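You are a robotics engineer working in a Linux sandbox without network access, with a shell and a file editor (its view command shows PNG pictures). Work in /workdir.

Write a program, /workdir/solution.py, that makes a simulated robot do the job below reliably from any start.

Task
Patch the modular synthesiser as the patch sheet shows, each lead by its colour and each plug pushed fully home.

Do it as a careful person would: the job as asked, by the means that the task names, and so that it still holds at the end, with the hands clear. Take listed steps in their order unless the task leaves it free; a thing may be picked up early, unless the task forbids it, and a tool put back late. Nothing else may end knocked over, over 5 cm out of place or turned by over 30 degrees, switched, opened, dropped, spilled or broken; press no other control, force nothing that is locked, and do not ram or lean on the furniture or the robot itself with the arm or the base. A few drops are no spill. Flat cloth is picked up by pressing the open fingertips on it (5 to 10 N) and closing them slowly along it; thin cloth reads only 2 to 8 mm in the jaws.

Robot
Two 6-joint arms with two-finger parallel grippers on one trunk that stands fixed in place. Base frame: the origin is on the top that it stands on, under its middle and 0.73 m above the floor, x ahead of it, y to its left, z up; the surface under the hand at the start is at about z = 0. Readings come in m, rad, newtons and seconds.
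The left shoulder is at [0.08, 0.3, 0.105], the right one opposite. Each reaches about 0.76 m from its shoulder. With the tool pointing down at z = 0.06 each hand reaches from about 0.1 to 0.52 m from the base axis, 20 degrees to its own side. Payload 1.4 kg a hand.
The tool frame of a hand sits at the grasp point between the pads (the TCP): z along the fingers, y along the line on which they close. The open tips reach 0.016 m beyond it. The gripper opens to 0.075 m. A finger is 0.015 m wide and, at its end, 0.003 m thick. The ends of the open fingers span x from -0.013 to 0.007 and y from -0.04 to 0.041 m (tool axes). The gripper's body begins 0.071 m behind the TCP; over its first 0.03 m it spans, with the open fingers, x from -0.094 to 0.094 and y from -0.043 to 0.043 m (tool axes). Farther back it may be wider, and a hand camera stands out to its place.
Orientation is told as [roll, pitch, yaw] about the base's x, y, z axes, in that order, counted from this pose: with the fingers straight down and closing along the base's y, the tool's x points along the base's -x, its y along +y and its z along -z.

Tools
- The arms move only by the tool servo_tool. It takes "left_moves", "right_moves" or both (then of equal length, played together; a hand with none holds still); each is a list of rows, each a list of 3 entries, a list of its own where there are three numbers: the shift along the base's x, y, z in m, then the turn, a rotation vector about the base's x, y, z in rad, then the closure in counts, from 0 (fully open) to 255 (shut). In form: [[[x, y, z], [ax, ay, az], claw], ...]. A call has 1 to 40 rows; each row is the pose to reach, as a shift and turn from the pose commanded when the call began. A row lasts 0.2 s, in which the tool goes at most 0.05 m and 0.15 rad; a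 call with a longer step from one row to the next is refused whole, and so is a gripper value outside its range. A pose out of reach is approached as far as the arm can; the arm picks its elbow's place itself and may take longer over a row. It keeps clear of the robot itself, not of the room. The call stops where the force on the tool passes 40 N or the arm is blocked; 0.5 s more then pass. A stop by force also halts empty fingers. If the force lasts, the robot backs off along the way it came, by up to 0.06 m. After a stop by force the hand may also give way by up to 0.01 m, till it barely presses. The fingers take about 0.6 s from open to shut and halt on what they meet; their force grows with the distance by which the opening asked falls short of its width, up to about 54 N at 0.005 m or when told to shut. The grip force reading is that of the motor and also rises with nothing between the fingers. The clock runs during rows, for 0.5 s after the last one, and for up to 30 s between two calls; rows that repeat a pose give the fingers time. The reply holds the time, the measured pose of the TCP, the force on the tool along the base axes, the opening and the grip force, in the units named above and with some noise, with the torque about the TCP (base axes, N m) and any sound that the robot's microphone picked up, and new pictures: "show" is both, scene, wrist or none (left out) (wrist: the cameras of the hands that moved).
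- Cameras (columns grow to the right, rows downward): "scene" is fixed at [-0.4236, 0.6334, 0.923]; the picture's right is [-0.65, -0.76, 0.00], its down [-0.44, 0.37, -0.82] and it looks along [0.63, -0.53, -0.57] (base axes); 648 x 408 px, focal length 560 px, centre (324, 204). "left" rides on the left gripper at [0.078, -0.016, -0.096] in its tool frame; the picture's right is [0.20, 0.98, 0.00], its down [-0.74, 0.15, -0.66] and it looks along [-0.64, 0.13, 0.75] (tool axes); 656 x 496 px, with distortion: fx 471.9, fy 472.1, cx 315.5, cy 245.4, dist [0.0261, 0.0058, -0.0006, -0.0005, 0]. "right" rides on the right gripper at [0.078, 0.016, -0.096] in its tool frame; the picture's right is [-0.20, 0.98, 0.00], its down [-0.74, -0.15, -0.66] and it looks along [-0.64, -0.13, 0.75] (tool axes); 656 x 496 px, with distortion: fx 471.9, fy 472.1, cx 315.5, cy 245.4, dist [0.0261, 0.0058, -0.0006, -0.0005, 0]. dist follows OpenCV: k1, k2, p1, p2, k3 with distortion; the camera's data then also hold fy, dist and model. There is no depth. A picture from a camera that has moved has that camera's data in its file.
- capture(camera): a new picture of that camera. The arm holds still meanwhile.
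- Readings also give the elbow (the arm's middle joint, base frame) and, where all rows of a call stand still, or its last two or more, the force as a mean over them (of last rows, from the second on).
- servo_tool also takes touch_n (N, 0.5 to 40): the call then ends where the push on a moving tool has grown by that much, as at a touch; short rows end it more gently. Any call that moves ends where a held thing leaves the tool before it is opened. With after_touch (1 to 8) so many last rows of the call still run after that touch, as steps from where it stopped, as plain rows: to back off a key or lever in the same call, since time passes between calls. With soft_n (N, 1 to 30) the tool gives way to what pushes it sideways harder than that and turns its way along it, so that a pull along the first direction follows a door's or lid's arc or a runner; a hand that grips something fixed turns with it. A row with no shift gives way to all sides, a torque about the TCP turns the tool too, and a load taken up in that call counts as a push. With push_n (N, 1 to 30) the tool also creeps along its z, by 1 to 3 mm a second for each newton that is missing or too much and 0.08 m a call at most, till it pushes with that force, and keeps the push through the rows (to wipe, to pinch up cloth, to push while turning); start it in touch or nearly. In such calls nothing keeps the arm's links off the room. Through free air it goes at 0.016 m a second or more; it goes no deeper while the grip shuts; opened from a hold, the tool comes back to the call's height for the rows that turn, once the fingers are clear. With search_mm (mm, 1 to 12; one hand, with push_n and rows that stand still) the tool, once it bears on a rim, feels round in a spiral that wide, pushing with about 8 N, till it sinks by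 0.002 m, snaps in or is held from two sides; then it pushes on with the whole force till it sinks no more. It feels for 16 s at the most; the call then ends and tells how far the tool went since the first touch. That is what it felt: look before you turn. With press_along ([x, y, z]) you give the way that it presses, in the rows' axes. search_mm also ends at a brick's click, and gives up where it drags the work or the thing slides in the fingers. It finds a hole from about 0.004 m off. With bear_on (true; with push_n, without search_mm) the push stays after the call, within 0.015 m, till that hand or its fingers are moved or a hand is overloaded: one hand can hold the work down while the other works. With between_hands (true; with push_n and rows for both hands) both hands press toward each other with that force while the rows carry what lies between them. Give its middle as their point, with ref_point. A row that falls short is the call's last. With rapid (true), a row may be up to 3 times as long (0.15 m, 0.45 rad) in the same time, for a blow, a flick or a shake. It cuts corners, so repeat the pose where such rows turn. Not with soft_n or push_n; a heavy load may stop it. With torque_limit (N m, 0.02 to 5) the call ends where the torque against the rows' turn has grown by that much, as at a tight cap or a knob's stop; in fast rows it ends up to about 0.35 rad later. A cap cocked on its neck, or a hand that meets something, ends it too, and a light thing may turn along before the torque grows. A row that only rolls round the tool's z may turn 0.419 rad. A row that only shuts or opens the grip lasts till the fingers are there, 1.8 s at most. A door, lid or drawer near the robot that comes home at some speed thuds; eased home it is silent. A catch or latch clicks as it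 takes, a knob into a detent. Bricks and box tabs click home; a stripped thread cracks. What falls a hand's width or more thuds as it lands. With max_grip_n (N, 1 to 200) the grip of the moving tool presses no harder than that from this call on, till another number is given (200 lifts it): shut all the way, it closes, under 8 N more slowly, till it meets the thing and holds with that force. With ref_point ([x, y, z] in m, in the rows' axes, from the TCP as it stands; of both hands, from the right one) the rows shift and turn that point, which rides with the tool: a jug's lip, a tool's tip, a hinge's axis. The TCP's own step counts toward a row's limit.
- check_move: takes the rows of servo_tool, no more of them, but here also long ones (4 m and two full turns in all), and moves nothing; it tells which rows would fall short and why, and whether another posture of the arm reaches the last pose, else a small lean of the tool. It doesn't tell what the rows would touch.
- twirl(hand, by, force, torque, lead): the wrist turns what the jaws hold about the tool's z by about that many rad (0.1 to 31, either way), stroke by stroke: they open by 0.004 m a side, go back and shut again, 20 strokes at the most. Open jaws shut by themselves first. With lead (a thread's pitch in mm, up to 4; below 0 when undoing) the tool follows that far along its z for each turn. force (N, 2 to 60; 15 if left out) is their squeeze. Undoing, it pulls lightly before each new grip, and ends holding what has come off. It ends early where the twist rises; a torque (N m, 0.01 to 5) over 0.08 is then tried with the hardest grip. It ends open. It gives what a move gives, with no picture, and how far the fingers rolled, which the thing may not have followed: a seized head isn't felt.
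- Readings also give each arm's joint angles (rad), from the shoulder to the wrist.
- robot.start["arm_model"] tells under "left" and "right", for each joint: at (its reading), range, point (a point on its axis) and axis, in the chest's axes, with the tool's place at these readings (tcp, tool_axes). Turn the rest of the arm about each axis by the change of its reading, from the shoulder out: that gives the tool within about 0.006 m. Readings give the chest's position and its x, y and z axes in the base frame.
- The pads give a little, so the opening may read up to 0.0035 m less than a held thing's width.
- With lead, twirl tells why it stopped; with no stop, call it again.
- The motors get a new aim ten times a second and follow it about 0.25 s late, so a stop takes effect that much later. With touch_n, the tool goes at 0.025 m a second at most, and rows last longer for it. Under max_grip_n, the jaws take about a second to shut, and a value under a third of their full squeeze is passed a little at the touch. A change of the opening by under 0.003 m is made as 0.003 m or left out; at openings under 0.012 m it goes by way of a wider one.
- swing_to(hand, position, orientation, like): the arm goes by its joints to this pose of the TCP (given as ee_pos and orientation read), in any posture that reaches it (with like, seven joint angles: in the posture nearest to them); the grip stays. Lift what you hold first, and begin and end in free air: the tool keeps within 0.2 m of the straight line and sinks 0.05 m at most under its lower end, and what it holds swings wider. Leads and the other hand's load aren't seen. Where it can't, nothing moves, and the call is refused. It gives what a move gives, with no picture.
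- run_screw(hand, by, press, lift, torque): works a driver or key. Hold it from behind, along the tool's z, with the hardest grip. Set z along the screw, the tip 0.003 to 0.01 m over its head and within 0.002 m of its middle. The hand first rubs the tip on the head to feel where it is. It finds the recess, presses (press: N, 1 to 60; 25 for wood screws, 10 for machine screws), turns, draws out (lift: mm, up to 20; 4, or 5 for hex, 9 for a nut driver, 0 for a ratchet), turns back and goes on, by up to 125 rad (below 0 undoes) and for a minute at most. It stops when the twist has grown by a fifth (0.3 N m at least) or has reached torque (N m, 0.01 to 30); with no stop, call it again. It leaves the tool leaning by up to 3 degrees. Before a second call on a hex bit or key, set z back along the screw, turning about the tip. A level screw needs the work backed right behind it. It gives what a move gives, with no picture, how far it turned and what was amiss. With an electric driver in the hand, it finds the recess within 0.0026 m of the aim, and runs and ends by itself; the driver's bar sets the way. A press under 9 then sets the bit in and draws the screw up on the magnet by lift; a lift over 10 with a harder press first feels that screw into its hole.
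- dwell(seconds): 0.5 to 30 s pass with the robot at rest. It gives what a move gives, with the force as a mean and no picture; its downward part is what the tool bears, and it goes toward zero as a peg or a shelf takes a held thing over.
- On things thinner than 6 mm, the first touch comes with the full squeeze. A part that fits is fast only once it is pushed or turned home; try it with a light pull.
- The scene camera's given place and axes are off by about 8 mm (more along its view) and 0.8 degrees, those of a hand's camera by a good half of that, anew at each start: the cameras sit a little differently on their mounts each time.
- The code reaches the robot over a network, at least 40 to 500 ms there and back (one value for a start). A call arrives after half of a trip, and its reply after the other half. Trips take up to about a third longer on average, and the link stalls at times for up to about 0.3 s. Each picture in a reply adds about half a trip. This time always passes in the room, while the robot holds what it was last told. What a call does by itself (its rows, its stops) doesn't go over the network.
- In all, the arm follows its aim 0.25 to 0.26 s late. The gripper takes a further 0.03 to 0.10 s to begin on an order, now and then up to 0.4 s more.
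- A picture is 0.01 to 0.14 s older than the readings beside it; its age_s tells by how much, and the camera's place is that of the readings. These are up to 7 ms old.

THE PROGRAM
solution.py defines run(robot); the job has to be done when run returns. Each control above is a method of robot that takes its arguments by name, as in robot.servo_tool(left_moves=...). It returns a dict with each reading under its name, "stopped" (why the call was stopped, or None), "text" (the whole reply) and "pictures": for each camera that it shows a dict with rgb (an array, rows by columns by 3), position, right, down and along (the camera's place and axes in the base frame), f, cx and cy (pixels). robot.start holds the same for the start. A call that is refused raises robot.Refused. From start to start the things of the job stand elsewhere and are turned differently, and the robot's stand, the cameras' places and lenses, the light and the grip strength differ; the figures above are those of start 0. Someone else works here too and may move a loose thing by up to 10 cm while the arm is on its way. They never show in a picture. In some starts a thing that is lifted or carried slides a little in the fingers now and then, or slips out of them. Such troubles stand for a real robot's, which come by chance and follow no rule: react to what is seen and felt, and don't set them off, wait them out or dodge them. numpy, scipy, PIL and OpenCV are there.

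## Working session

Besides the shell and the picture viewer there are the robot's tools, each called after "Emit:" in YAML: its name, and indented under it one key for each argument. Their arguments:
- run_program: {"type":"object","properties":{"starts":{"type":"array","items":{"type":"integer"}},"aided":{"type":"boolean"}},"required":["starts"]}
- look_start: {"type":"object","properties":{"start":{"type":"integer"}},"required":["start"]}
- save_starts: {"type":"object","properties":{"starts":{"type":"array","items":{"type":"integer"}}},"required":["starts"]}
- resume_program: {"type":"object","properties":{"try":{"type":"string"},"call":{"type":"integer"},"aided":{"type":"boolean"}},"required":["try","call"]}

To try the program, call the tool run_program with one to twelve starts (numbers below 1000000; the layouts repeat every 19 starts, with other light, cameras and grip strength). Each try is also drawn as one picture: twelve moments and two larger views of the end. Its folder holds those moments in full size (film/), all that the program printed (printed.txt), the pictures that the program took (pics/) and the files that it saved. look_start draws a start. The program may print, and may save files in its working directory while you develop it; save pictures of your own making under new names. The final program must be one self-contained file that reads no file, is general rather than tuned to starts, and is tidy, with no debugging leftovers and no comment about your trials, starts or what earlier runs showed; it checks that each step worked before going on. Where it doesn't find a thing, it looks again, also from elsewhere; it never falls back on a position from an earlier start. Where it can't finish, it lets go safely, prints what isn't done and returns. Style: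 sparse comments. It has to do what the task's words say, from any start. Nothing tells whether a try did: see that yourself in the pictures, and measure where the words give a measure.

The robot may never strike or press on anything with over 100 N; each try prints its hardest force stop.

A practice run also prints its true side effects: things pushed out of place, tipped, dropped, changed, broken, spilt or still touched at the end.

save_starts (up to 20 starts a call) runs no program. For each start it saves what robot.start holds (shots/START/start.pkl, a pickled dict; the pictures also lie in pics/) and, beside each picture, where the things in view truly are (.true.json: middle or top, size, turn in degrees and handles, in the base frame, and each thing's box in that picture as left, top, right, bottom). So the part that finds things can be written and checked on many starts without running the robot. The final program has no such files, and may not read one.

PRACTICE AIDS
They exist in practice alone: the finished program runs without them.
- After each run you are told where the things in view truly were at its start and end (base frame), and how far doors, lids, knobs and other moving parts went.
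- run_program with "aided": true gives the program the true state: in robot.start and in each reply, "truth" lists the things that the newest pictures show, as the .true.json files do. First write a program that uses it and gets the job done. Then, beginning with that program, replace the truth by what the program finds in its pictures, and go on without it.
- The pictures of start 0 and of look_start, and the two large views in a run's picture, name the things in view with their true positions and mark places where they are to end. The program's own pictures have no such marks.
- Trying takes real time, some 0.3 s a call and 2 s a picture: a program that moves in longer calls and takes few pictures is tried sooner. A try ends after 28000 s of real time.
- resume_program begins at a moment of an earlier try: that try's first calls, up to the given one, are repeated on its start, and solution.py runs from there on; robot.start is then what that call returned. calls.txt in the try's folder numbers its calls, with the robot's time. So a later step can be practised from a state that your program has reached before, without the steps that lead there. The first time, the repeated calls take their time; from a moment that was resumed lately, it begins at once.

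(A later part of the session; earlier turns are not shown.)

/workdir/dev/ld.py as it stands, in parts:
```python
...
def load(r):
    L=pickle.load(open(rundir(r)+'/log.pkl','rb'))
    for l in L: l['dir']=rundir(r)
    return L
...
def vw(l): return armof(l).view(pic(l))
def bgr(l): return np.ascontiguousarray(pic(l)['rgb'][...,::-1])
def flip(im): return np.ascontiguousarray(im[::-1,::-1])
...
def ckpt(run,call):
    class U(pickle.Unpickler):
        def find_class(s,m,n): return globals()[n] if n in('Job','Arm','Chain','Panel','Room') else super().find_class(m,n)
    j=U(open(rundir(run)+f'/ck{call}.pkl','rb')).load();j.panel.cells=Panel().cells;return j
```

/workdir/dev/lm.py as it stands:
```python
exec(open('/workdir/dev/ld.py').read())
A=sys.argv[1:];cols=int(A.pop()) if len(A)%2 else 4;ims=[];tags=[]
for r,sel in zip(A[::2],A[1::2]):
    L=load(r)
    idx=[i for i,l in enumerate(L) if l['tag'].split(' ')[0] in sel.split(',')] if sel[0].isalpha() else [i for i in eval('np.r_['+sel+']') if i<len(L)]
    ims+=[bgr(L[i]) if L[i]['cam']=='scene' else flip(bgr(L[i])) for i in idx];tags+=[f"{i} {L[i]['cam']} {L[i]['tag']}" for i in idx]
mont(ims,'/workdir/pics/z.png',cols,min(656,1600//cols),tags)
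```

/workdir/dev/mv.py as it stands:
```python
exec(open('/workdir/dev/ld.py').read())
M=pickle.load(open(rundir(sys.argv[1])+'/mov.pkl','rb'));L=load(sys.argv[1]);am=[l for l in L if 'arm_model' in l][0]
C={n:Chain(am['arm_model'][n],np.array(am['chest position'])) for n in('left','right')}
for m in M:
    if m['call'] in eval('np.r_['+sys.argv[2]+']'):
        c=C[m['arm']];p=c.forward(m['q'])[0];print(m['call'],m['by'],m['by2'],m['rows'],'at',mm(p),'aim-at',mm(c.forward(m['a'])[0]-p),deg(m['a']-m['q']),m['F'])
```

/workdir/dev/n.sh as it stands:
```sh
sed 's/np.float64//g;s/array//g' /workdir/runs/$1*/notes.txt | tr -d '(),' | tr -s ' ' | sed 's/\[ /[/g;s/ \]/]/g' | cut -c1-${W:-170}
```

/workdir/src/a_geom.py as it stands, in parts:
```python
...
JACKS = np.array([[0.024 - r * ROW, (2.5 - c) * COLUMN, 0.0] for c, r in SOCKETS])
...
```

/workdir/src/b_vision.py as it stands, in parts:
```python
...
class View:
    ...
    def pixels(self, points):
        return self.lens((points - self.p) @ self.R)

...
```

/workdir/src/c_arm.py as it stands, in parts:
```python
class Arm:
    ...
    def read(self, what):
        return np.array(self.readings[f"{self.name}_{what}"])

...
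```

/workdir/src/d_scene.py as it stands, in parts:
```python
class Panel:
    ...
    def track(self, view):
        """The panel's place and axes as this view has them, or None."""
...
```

```bash
cd /workdir; cat > dev/s.py <<'E'
import sys,glob,re
# one line for each attempt
for pat in sys.argv[1:]:
  for d in sorted(glob.glob(f'/workdir/runs/{pat}*')):
    txt=open(d+'/notes.txt').read();print('==',d.split('/')[-1],open(d+'/printed.txt').read().strip()[-200:])
    for part in txt.split('CHECKPOINT')[1:]:
        ls=part.split('\n');o=ls[0].split()[:2];o.append('p'+re.findall(r'\[(\d+) c',part)[0] if re.findall(r'\[(\d+) c',part) else '')
        for l in ls[1:]:
            if '] ' not in l: continue
            b=l.split('] ',1)[1].strip();w=b.split()
            if not w: continue
            n=lambda:[float(x) for x in re.findall(r'-?\d+\.?\d*(?:e-?\d+)?',b.replace('float64',''))]
            if w[0]=='find': o.append('f')
            elif w[0]=='hover': o.append(f'H{n()[1]:.0f}'+('-none' if b.endswith('None') else f'/{n()[0]:.0f}'))
            elif w[0]=='gripped': o.append('g%.1f'%(1000*n()[-2]))
            elif w[0]=='hold': v=n();o.append(f'({v[0]:.0f},{v[2]:.0f},{v[3]:.0f}°'+(f' t{v[-1]:.0f}' if 'true' in b else '')+(f' s{v[5]:.0f}' if v[5]<29 else '')+')')
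            elif w[0]=='wipe': o.append('W' if 'None' not in b and 'False' not in b else 'W-nofind')
            elif w[0]=='insert': o.append(f'I{w[2]}az{n()[1]:.0f}')
            elif w[0]=='off': o.append(f'v{n()[2]:.0f}' if 'DOWN' in b else '.')
            elif w[0]=='press': o.append('p'+w[1])
            elif w[0]=='said': o.append('snap' if 'snap' in b else '<'+b[5:60]+'>')
            elif w[0] in('true','pinch-plug','wiped','tip'): pass
            else: o.append(w[0]+(w[1] if w[0]=='lost' else ''))
        s=' '.join(o).replace(' .','.')
        import os
        if not os.environ.get('F') or 'FAIL' in s or '<' in s: print(s)
E
python3 dev/s.py 023
```

```text
== 023_start14 gave up {6: 'green', 14: 'green', 13: 'orange', 12: 'orange', 0: 'red', 5: 'red', 10: 'blue'}
49 green p23 f H32/0 H60/0 g10.8 (-2,15,57° t60) W (-7,18,34° t31) I6az20..... v-0..... v-5 p15 p22 p28 snap p34 OK
101 green p42 f f f H60/0 H60/0 H46/0 g10.8 (-2,11,56° t53) W (-6,13,45° t44) W (-7,15,43° t40) I14az-10.... v-4 p15 snap p22 OK
150 orange p59 f H60/0 g10.3 (-4,20,59° t60) W (-7,23,35° t32) I13az-49.... v-8 p15 snap p22 OK
185 orange p70 f H60/0 H32/0 g1.9 FAIL
197 orange p73 f H60/0 H32/0 g2.4 (13,34,49° t52) laid FAIL
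212 orange p77 f H60/0 g10.8 (-1,15,57° t58) W (-7,18,40° t39) I12az-20......... v0..... v0... v-8 p15 snap p22 OK
276 red p103 f H46/1 H68/1 g10.8 (-4,14,53° t54) W (-8,17,37° t34) I0az30.. v-7 p15 p22 p28 p34 I0az-0... v-7 p15 p22 p28 snap p34 OK
325 red p118 f H60/0 g10.8 (-2,12,60° t56) W (-5,12,40° t36) I5az-1.... v0. v-0...... v0... v-0... v0 lostFalse I5az-61.. v-1..... v1........... v0... laid FAIL
443 red p170 f H60/0 g10.8 (-1,14,65° t66) W (-3,16,56° t54) W (-6,17,44° t40) I5az-61... v-0.... v0............ v0.. I5az-1......... v-0.............. laid FAIL
571 red p225 f f H60/1 H76/1 g9.2 (-5,10,70° t62 s20) laid FAIL
589 red p230 f f H60/1 g10.5 (3,16,61° t65) W (-4,21,29° t26) I5az20.... v-4 p15 snap p22 OK
625 blue p242 f H68/1 g10.5 (-4,19,58° t69 s28) W (-8,20,41° t38) I10az-29... v-8 p15 snap p22 OK
659 blue p252 f H46/5 <stopped in row 5 (right hand): the force on the tool pa> g0.0 FAIL
== 023_start2 gave up {6: 'green', 13: 'orange', 12: 'orange', 0: 'red'}
47 green p22 f H32/0 H60/0 g10.7 (-4,13,57° t60) W (-7,15,39° t36) I6az20... v-5 p15 p22 snap p28 OK
82 green p33 f H84/2 H60/1 g10.7 (-5,12,58° t65) W (-5,11,58° t57) laid FAIL
105 green p39 f H60/1 g10.3 (-5,19,63° t56) W (-9,22,43° t38 s28) laid FAIL
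126 green p44 f H68/1 g0.0 FAIL
136 green p46 f H60/0 g8.4 <stopped in row 3 (left hand): the held thing left the t> FAIL
150 orange p48 f H76/1 H60/0 g10.7 (-2,14,63° t60) W (-5,16,34° t30) I13az-30... v-7 p15 snap p22 OK
186 orange p59 f f H32/0 g0.0 FAIL
198 orange p62 f H60/0 g10.5 (7,20,61° t62) W (0,22,31° t28) I12az-0.... v1...... v-7 p15 p22 p28 snap p34 OK
248 red p80 f H60/0 g10.5 (-3,14,62° t60) W (-8,17,37° t33) I0az30.... v-7 p15 p22 p28 snap p34 OK
284 red p91 f H60/1 H60/0 H60/0 H60/0 FAIL
== 023_start3 gave up {13: 'orange', 6: 'green'}
45 orange p21 f H46/0 H68/1 g10.4 (-5,13,61° t68) W (-6,14,54° t65) W (-6,14,58° t63) I13az-10....... v-0...... v0.. v0.... v0. I13az30....... lostTrue laid FAIL
142 orange p61 f H60/5 g9.3 (-3,15,67° t59) W (-8,17,32° t33) FAIL
160 orange p66 f f f H60/1 g10.1 (-4,20,58° t61) W (-6,21,35° t33) I13az-31... v-6 p15 snap p22 OK
195 orange p78 f f H60/0 g10.7 (-2,14,68° t69) W (-2,15,58° t64) W (-2,14,58° t61) I12az-9.... lostTrue I12az21.. lostTrue laid FAIL
242 orange p94 f f f f f f f f f f f f f FAIL
265 green p105 f H60/0 g10.6 (-3,15,75° t72) W (-8,18,38° t34) I6az30... v-7 p15 p22 p28 snap p34 OK
300 green p115 f H32/0 g9.6 (-0,20,42° t46 s24) laid FAIL
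313 green p118 f H46/0 g10.7 (-1,17,55° t57 s29) W <stopped in row 11 (left hand): the held thing left the > (-12,4,19° s14) FAIL
== 023_start9 gave up {13: 'orange', 12: 'orange'}
59 orange p27 f H46/0 g10.6 (-2,15,59° t59) W (-5,17,33° t29) I13az-30........ v-0.... v-7 p15 p22 snap p28 OK
112 orange p47 f f < ['the right forearm leant on something, up to 6 N']> H60/1 H46/0 H68/1 H32/0 g9.9 (-1,19,46° t52 s28) W (-5,23,35° t32) I12az-31.... v-7 p15 snap p22 OK
154 green p62 f H60/0 g10.6 (-2,14,61° t60) W-nofind laid FAIL
171 green p66 f H60/0 g10.6 (-4,13,55° t56) W-nofind laid FAIL
189 green p70 f H60/0 g10.6 (-3,14,56° t57) W-nofind laid FAIL
206 green p74 f H60/0 g10.6 (-3,13,57° t58) W-nofind laid FAIL
223 green p78 f H60/0 g10.6 (-3,14,67° t70) W-nofind laid FAIL
240 blue p82 f H76/1 g9.9 (-4,19,80° t76 s29) W-nofind laid <stopped in row 1 (right hand): the force on the tool pa> FAIL
```

```bash
cd /workdir && for s in 14 2 3 9; do sh dev/n.sh 023_start$s | grep -E "wipe|panel" | sed 's/0.0872[0-9]*/5/' | cut -d']' -f2- | tr '\n' ' ' | sed 's/ wipe /\nwipe /g' | cut -c1-150; echo; done; python3 dev/lm.py 023_start9 64,68,84 023_start3 24,25,82 023_start2 36,37 4
```

```text
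 panel [246.1 -61.2 52.] 1.4 [-0.7 1.2 -0.5 2.6 0.7 -1.9] [-0.2 0.4 1.1 -0.4 -0.8 0.4] 
wipe 0.045 0.20943951023931956 26 found [-1.5 0.7 -2.3]  wiped [40.2 10.7 -9.2] [-2.5 5.7 -0.5] 4.7 0.0116 
wipe 0.045 0.20943951023931956 26 found [-1.6 1.3 -2.8]  wiped [40.3 14. -8.5] [-1.6 5.8 0.3] 4.5 0.0116 
wipe 0.045 0.20943951023931956 26 found [-1.8 1.3 -3.]  wiped [42.1 12.2 -8.4] [-3.9 7.3 -1.5] 7.5 0.0116 
wipe 0.0 5 26 found [1.4 -1.7 -5.]  wiped [-0.5 -10.5 -10.9] [-1.8 -7. -1.6] 3.7 0.0116 
wipe 0.0 5 26 found [0.6 -1.2 -5.]  wiped [-1. -10.8 -8.9] [0.8 -6.8 0.4] 4.5 0.0116 
wipe 0.045 0.20943951023931956 26 found [-1.8 0.9 -2.6]  wiped [39. 10.5 -9.7] [-1.6 6.4 1.8] 5.2 0.0116 
wipe 0.045 0.20943951023931956 26 found [-2. 0.9 -2.8]  wiped [38.1 12.8 -9.8] [-2.4 4.5 1.] 5.1 0.0116 
wipe 0.045 0.20943951023931956 26 found [-1.6 1.3 -2.6]  wiped [42.5 19.9 -12.7] [-2.4 5.5 -0.2] 4.4 0.0116 
wipe 0.045 0.20943951023931956 26 found [-1.9 0.7 -3.]  wiped [39.4 13.7 -9.4] [-2.8 5.6 -0.8] 4.0 0.0116 
wipe 0.045 0.20943951023931956 26 found [-1.8 1.1 -3.1]  wiped [41.2 10. -8.9] [-1.6 5.6 0.] 5.3 0.0116 
wipe 0.0 5 26 found [0.9 -1.9 -5.5]  wiped [-1.6 -10.7 -10.] [-1.1 -6.5 0.4] 4.7 0.0116 

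 panel [206.3 -23.9 52.] -2.3 [-1.7 1. -0.3 0.4 -0.9 2.8] [1.8 0.4 -1.1 -1.9 1.9 -0.4] 
wipe 0.045 5 26 found [-0.2 0.7 -2.4]  wiped [40.5 11.3 -8.6] [-2.3 5. -0.8] 4.9 0.0115 
wipe 0.045 5 26 found [-1.4 1.3 -2.9]  wiped [39.3 18.2 -11.1] [0.4 7.1 -0.2] 5.2 0.0115 
wipe 0.045 5 26 found [-0.8 1.4 -3.1]  wiped [39.2 9.5 -9.1] [-1.2 5.5 0.4] 5.8 0.0109 
wipe 0.045 5 26 found [-2.6 0.2 0.2]  wiped [39.7 -8.1 -8.6] [0.1 -5. -0.8] 5.0 0.0115 
wipe 0.045 5 26 found [-2.8 0.9 0.3]  wiped [43.4 -11.8 -7.3] [-1.9 -4.7 2.8] 6.1 0.0115 
wipe 0.045 5 26 found [-1.2 1.3 -3.2]  wiped [40.5 9.4 -9.8] [-1.5 5.7 -2.2] 4.8 0.0115 

 panel [282.8 62.4 52.] -6.5 [1.4 -0.3 -0.1 -2.3 0.4 -1.4] [-2.6 1.4 -0.1 2. -1.4 -1.1] 
wipe 0.0 0.3490658503988659 26 found [-2.2 -1. -5.1]  wiped [-4.4 -20.9 -13.3] [-1.8 -7.6 -2.4] 6.3 0.0116 
wipe 0.0 0.3490658503988659 26 found [-2.1 -1.4 -5.2]  wiped [-2.9 -19.9 -12.8] [-1.7 -7.4 -0.2] 5.6 0.0116 
wipe 0.0 0.3490658503988659 26 found [-2.8 -0.6 -5.4]  wiped [-3.5 -10.7 -11.7] [-1.3 -5.7 0.1] 5.4 0.0104 
wipe 0.0 0.3490658503988659 26 found [-2.3 -0.7 -5.]  wiped [-3.3 -11. -11.3] [-2. -5.6 -1.1] 6.1 0.0114 
wipe 0.0 0.3490658503988659 26 found [-2.4 -0.8 -4.8]  wiped [-3.4 -23.2 -14.2] [-0.4 -7.5 -0.9] 6.4 0.0116 
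wipe 0.0 0.3490658503988659 26 found [-2.6 -1.2 -5.6]  wiped [-4.2 -21.7 -12.1] [-0.7 -6.8 -1.7] 6.2 0.0116 
wipe 0.0 5 26 found [-2.1 0.4 -2.]  wiped [-2.8 9.6 -9.6] [0.3 2.9 -1.4] 4.7 0.0116 
wipe 0.0 5 26 found [-1.8 0.3 -1.6]  wiped [4. 12.2 -9.8] [-0.7 0.9 0.9] 21.0 0.0 

 panel [297.7 24.7 52.] 2.4 [0.9 0.2 0.2 2.4 1.4 -0.5] [0.5 0.3 1.2 2.4 2. -2.4] 
wipe 0.0 5 26 found [-2.9 0.1 -4.4]  wiped [-3.3 -10.1 -9.5] [-3.9 -6.2 -1.5] 5.0 0.0118 
wipe 0.0 5 26 found [-2.7 0.8 -3.6]  wiped [-3.8 -10.4 -7.3] [-2.2 -6.8 -0.6] 5.8 0.0114 
wipe 0.0 5 26 found None 
wipe 0.0 5 26 found None 
wipe 0.0 5 26 found None 
wipe 0.0 5 26 found None 
wipe 0.0 5 26 found None 
wipe 0.0 5 26 found None 
```

View /workdir/pics/z.png

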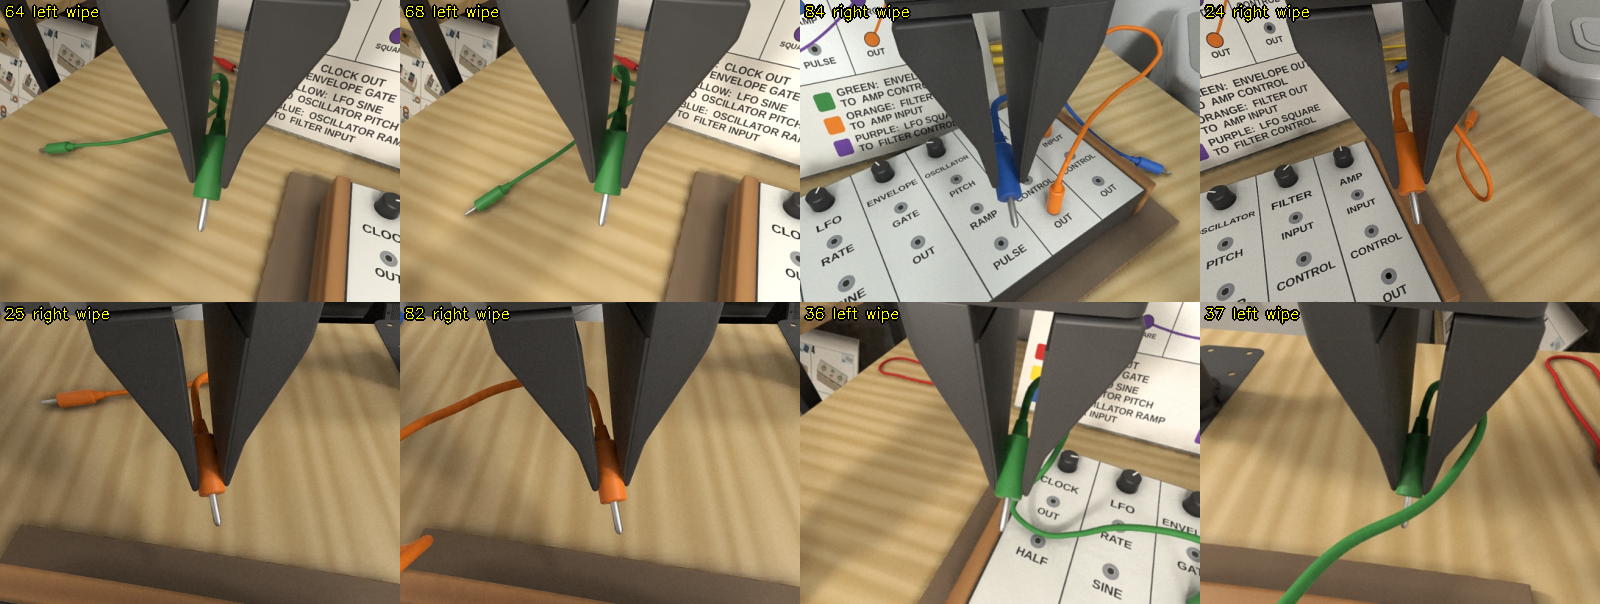

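```bash
cd /workdir && sh dev/n.sh 023_start14 | awk -F'[][ ]' '$2>=121 && $2<=147' | sed 's/ c[0-9]* t[0-9]*//' | cut -c1-110; python3 - <<'E'
exec(open('/workdir/dev/ld.py').read())
L=load('023_start14');j=ckpt('023_start14',325);ims=[]
import re
N=open(L[0]['dir']+'/notes.txt').read()
idx=[int(m)-1 for m in re.findall(r'\[(\d+) c\d+ t\d+\]\s+off.*DOWN',N) if 120<int(m)<170]
for i in idx[:8]:
    v=vw(L[i]);p,R=j.panel.track(v);u=v.pixels(p+R@JACKS[5]);im=cv2.resize(bgr(L[i])[70:210,260:380],None,fx=3,fy=3,interpolation=cv2.INTER_CUBIC)
    cv2.circle(im,tuple(((u-[260,70]+0.5)*3).astype(int)),2,(0,255,255),-1);ims.append(flip(im))
cv2.imwrite('pics/z.png',np.vstack([np.hstack(ims[:4]),np.hstack(ims[4:])]));print(idx)
E
```

```text
[121] wipe 0.045 0.20943951023931956 26 found [-2. 0.9 -2.8]
[121] wiped [38.1 12.8 -9.8] [-2.4 4.5 1.] 5.1 0.0116
[122] hold [-5.3 0.4 12.5] [39.5 -0.7] 33.9 [1. 1. 1. 0. 0.] 0.0105 true 36.5
[122] insert red 5 az -0.6 tip [11.8 0.1 33.1]
[123] off [-2.4 0.6 29.6] tilt 0.9 shift [1.1 0.2 -0.] [-0.2 -2.6 2.5]
[124] off [0.1 -2.3 8.] tilt 0.3 shift [0.7 -0.1 0.2] [-0.8 0.2 1.7]
[125] off [-0.4 -0.8 4.2] tilt 0 shift [0.5 0.2 0.1] [1.5 -1.9 2.5]
[126] off [-0.5 -0.6 3.9] tilt 0 shift [1.1 0.1 0.1] [0.7 -2.8 1.7]
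[127] off [0.8 -4.1 0.4] DOWN tilt 1.4 shift [0. 0.1 -1.6] [-1.1 -1.6 9.2]
[127] tip [11.4 0.2 33.7]
[127] true [0.273 -0.042 0.077] -164 4 [0.051 0.102]
[128] off [0. -0.8 4.1] tilt 0.3 shift [0.9 -0.1 0.8] [-0.1 -4.7 0.8]
[129] off [1.7 -5.6 -0.1] DOWN tilt 1.8 shift [-0.2 -0.2 -1.1] [0.5 -3.2 8.3]
[129] tip [11.5 0.2 33.6]
[129] true [0.273 -0.043 0.077] -164 4 [0.051 0.102]
[130] off [0.5 -4.7 5.4] tilt 1.1 shift [1.3 0.1 0.5] [-0.4 1.6 -2.4]
[131] off [0. -4.2 4.9] tilt 1 shift [2. 0.4 0.7] [-0.4 -3.9 -1.6]
[132] off [-1.2 -0.9 5.1] tilt 0.9 shift [1.7 0.4 0.7] [0.1 -4.3 0.8]
[133] off [-1. -0.8 6.] tilt 1 shift [1.7 0.5 0.5] [0. -3.8 0.4]
[134] off [-1.2 0.5 6.] tilt 1 shift [1.7 0.4 0.7] [0.1 -3.8 0.8]
[135] off [-0.1 0.4 5.9] tilt 1.1 shift [1.8 0.3 0.5] [-1.7 1.5 -0.1]
[136] off [3. -4.8 0.1] DOWN tilt 3 shift [0.3 0.1 -1.6] [-0.3 -0.2 6.5]
[136] tip [11.5 0.2 33.7]
[136] true [0.274 -0.042 0.077] -165 5 [0.051 0.102]
[137] off [1.9 -3.2 4.] tilt 2.2 shift [0.7 -0.3 0.8] [-0.6 0.5 -1.6]
[138] off [1.9 -3.2 4.6] tilt 2.3 shift [0.8 -0.3 0.4] [0.9 -3.1 0.8]
[139] off [0.8 -0.3 6.] tilt 2.4 shift [0.2 -0.8 0.7] [0.7 0.4 -0.5]
[140] off [3.2 -6.7 -0.] DOWN tilt 4.5 shift [-0.7 -0.7 -1.3] [0. -2.1 7.5]
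[140] tip [11.5 0.2 33.6]
[140] true [0.274 -0.043 0.077] -165 6 [0.051 0.102]
[141] off [1.8 -4.5 3.9] tilt 3.6 shift [0.3 -0.7 0.5] [0.4 2.2 -2.]
[142] off [1.8 -4.5 5.2] tilt 3.7 shift [0.7 -0.4 0.7] [0.5 -3.2 -0.2]
[143] off [0.2 -0.4 6.] tilt 3.7 shift [0.1 -1. 0.6] [1. -3.4 0.3]
[144] off [1.7 -7.7 0.1] DOWN tilt 6.4 shift [-0.3 -0.1 -1.4] [-1. 3.6 4.5]
[144] tip [11.4 0.2 33.7]
[144] true [0.273 -0.044 0.077] -165 8 [0.051 0.103]
[145] lost False 5
[145] insert red 5 az -60.6 tip [11.8 0.1 33.1]
[146] off [-1.8 1.4 28.8] tilt 0.6 shift [1.9 -2.5 0.9] [0.2 -2. 2.8]
[147] off [-0.2 -0.6 8.] tilt 0.3 shift [1.4 -2. -0.4] [-0.2 0.2 1.6]
[126, 128, 135, 139, 143, 147, 153, 165]
```

View /workdir/pics/z.png

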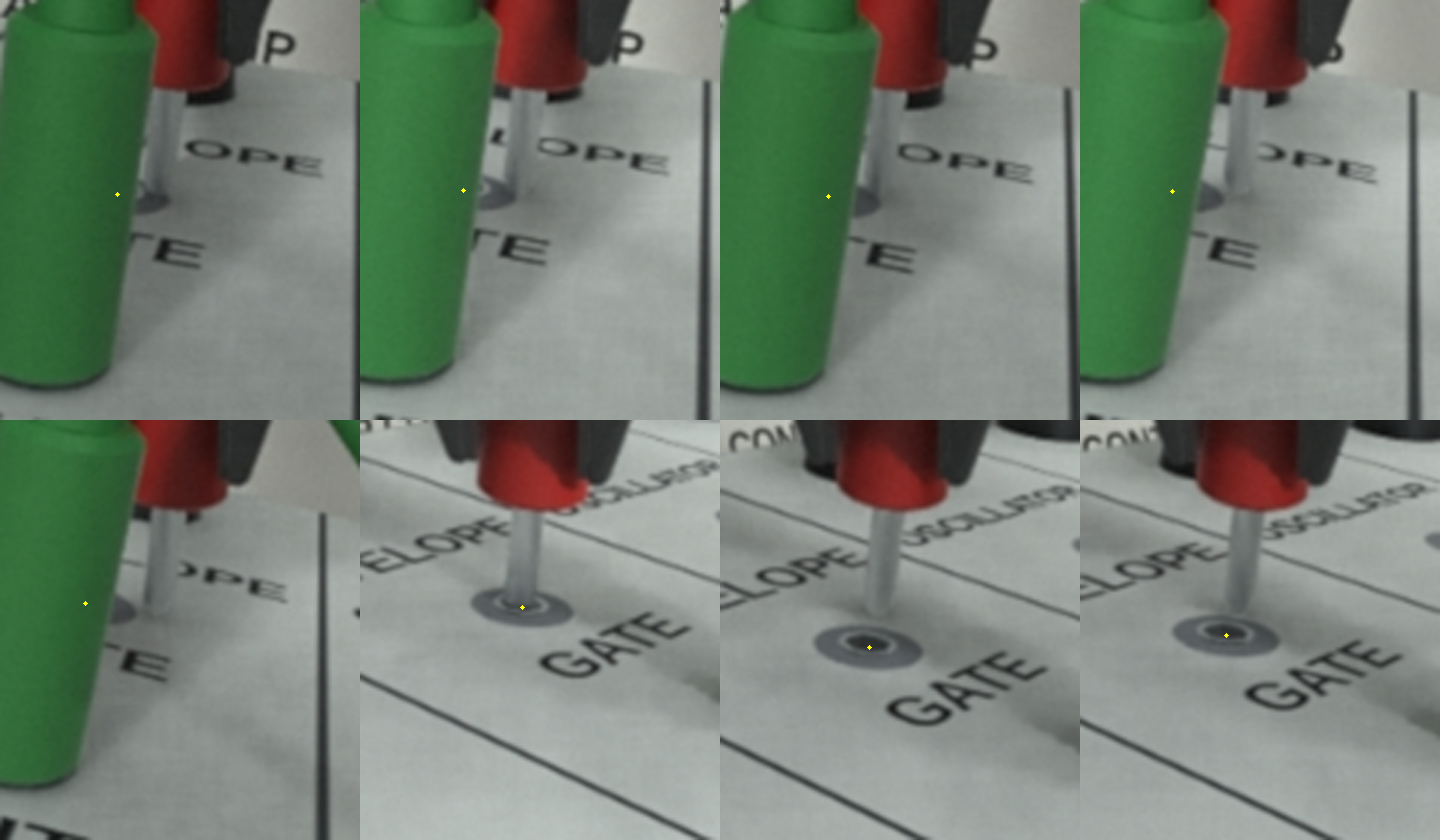

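```bash
cd /workdir && cat > dev/r.sh <<'E'
sh /workdir/dev/n.sh $1 | awk -F'[][ ]' -v a=$2 -v b=$3 '$2>=a && $2<=b' | sed 's/ t[0-9]*\]/]/' | cut -c1-${C:-125}
E
sh dev/r.sh 023_start14 148 166 | grep -v true; python3 dev/mv.py 023_start14 384:398 | cut -c1-140;  python3 dev/lm.py 023_start14 146,147,152,153,165,175,180,200 4
```

```text
[148 c395] off [0.4 0.3 -0.9] DOWN tilt 0.8 shift [-0.5 -1.7 -2.3] [-2.1 3.8 12.4]
[148 c395] tip [12.6 -0.1 31.7]
[149 c397] off [-2.5 4.3 1.] tilt 0.5 shift [0.4 -2.3 0.] [-0.3 -0.5 -3.]
[150 c399] off [-1.1 2. 6.7] tilt 0.2 shift [-0.3 -2.7 -0.4] [-2.4 5.2 -2.3]
[151 c401] off [-0.6 1.2 7.2] tilt 0.1 shift [-0.3 -2. -1.1] [-2.6 3.7 -1.5]
[152 c403] off [-0.7 1.3 5.5] tilt 0.4 shift [0.4 -2.6 -0.5] [-2.2 3.3 -0.6]
[153 c405] off [-0. 0.1 4.3] tilt 0.5 shift [0.3 -2.5 -0.3] [-1.3 2.4 -0.7]
[154 c407] off [3.9 -6.2 0.7] DOWN tilt 1.4 shift [-0.5 -1.9 -1.8] [-0.3 0.8 6.2]
[154 c407] tip [11.9 0.1 32.9]
[155 c409] off [2.2 -3.6 1.7] tilt 0.1 shift [0.3 -3.6 -0.] [-0.8 2.1 -2.7]
[156 c411] off [1.7 -2.9 4.1] tilt 0.2 shift [0. -3. 0.] [1.2 -1.7 -0.3]
[157 c413] off [1.6 -2.8 7.] tilt 0.5 shift [0.4 -2.5 0.1] [1. -1.4 -0.5]
[158 c415] off [1. -1.8 7.8] tilt 0.6 shift [0.2 -2.6 0.] [1.7 -1.8 1.3]
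[159 c417] off [-0.9 1.1 5.] tilt 0.2 shift [0.2 -2.7 0.1] [2.8 -3.4 2.2]
[160 c419] off [-0.9 1.2 4.9] tilt 0.2 shift [-0. -2.8 0.1] [1.2 -2. 0.2]
[161 c421] off [-1. 1.2 4.9] tilt 0.2 shift [0. -2.9 0.1] [1.6 -1.3 -0.5]
[162 c423] off [-1. 1.1 4.9] tilt 0.2 shift [-0.1 -3. -0.] [0.7 1.6 -0.3]
[163 c425] off [-1. 1. 5.1] tilt 0.2 shift [-0.1 -3. -0.2] [-2. 4.7 -1.9]
[164 c427] off [-1. 0.9 5.2] tilt 0.2 shift [0.2 -2.7 -0.1] [-1.1 2.1 -1.9]
[165 c429] off [-0.5 0. 6.3] tilt 0.4 shift [0.5 -2.5 -0.3] [-1.6 2.8 -1.4]
[166 c431] off [2.8 -5.3 0.2] DOWN tilt 1.8 shift [-0.2 -1.9 -1.9] [-1.3 2.7 6.]
[166 c431] tip [11.7 0.1 33.3]
385 insert plug_in 10 at [257.6 -39.3  83.4] aim-at [-11.9  16.6 -20.5] [ 0.1  1.6  0.9  3.8 -1.8  0. ] [-1.   3.6  4.5]
387 insert plug_in 5 at [256.8 -37.6  89.3] aim-at [ 0.8 -1.7  6.1] [-0.1 -0.4 -0.9  0.6 -0.2  0.2] [ 1.8 -2.4 -0.3]
389 insert plug_in 6 at [256.8 -36.6 124.6] aim-at [-0.  -1.   9.7] [ 0.  -1.  -0.7  0.4 -0.   0. ] [-0.1  3.  -3. ]
390 travel insert 14 at [263.1 -25.5 114.6] aim-at [-0.1  1.  -4.6] [-0.2  0.2  0.7 -0.6 -0.3 -0.1] [ 0.2 -2.   2.8]
392 bring insert 4 at [264.4 -26.9  92.8] aim-at [ 0.7  0.8 -2.4] [-0.2  0.3  0.1 -0.  -0.2 -0.1] [-0.2  0.2  1.6]
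394 insert plug_in 14 at [263.1 -25.6  81.8] aim-at [-10.2  18.5 -31.6] [-0.2  2.6  1.9  2.4  0.1  0.2] [-2.1  3.8 12.4]
396 insert plug_in 7 at [262.1 -24.   85.6] aim-at [ 1.  -1.5  8.2] [-0.1 -0.7 -0.8  0.6 -0.1  0.2] [-0.3 -0.5 -3. ]
```

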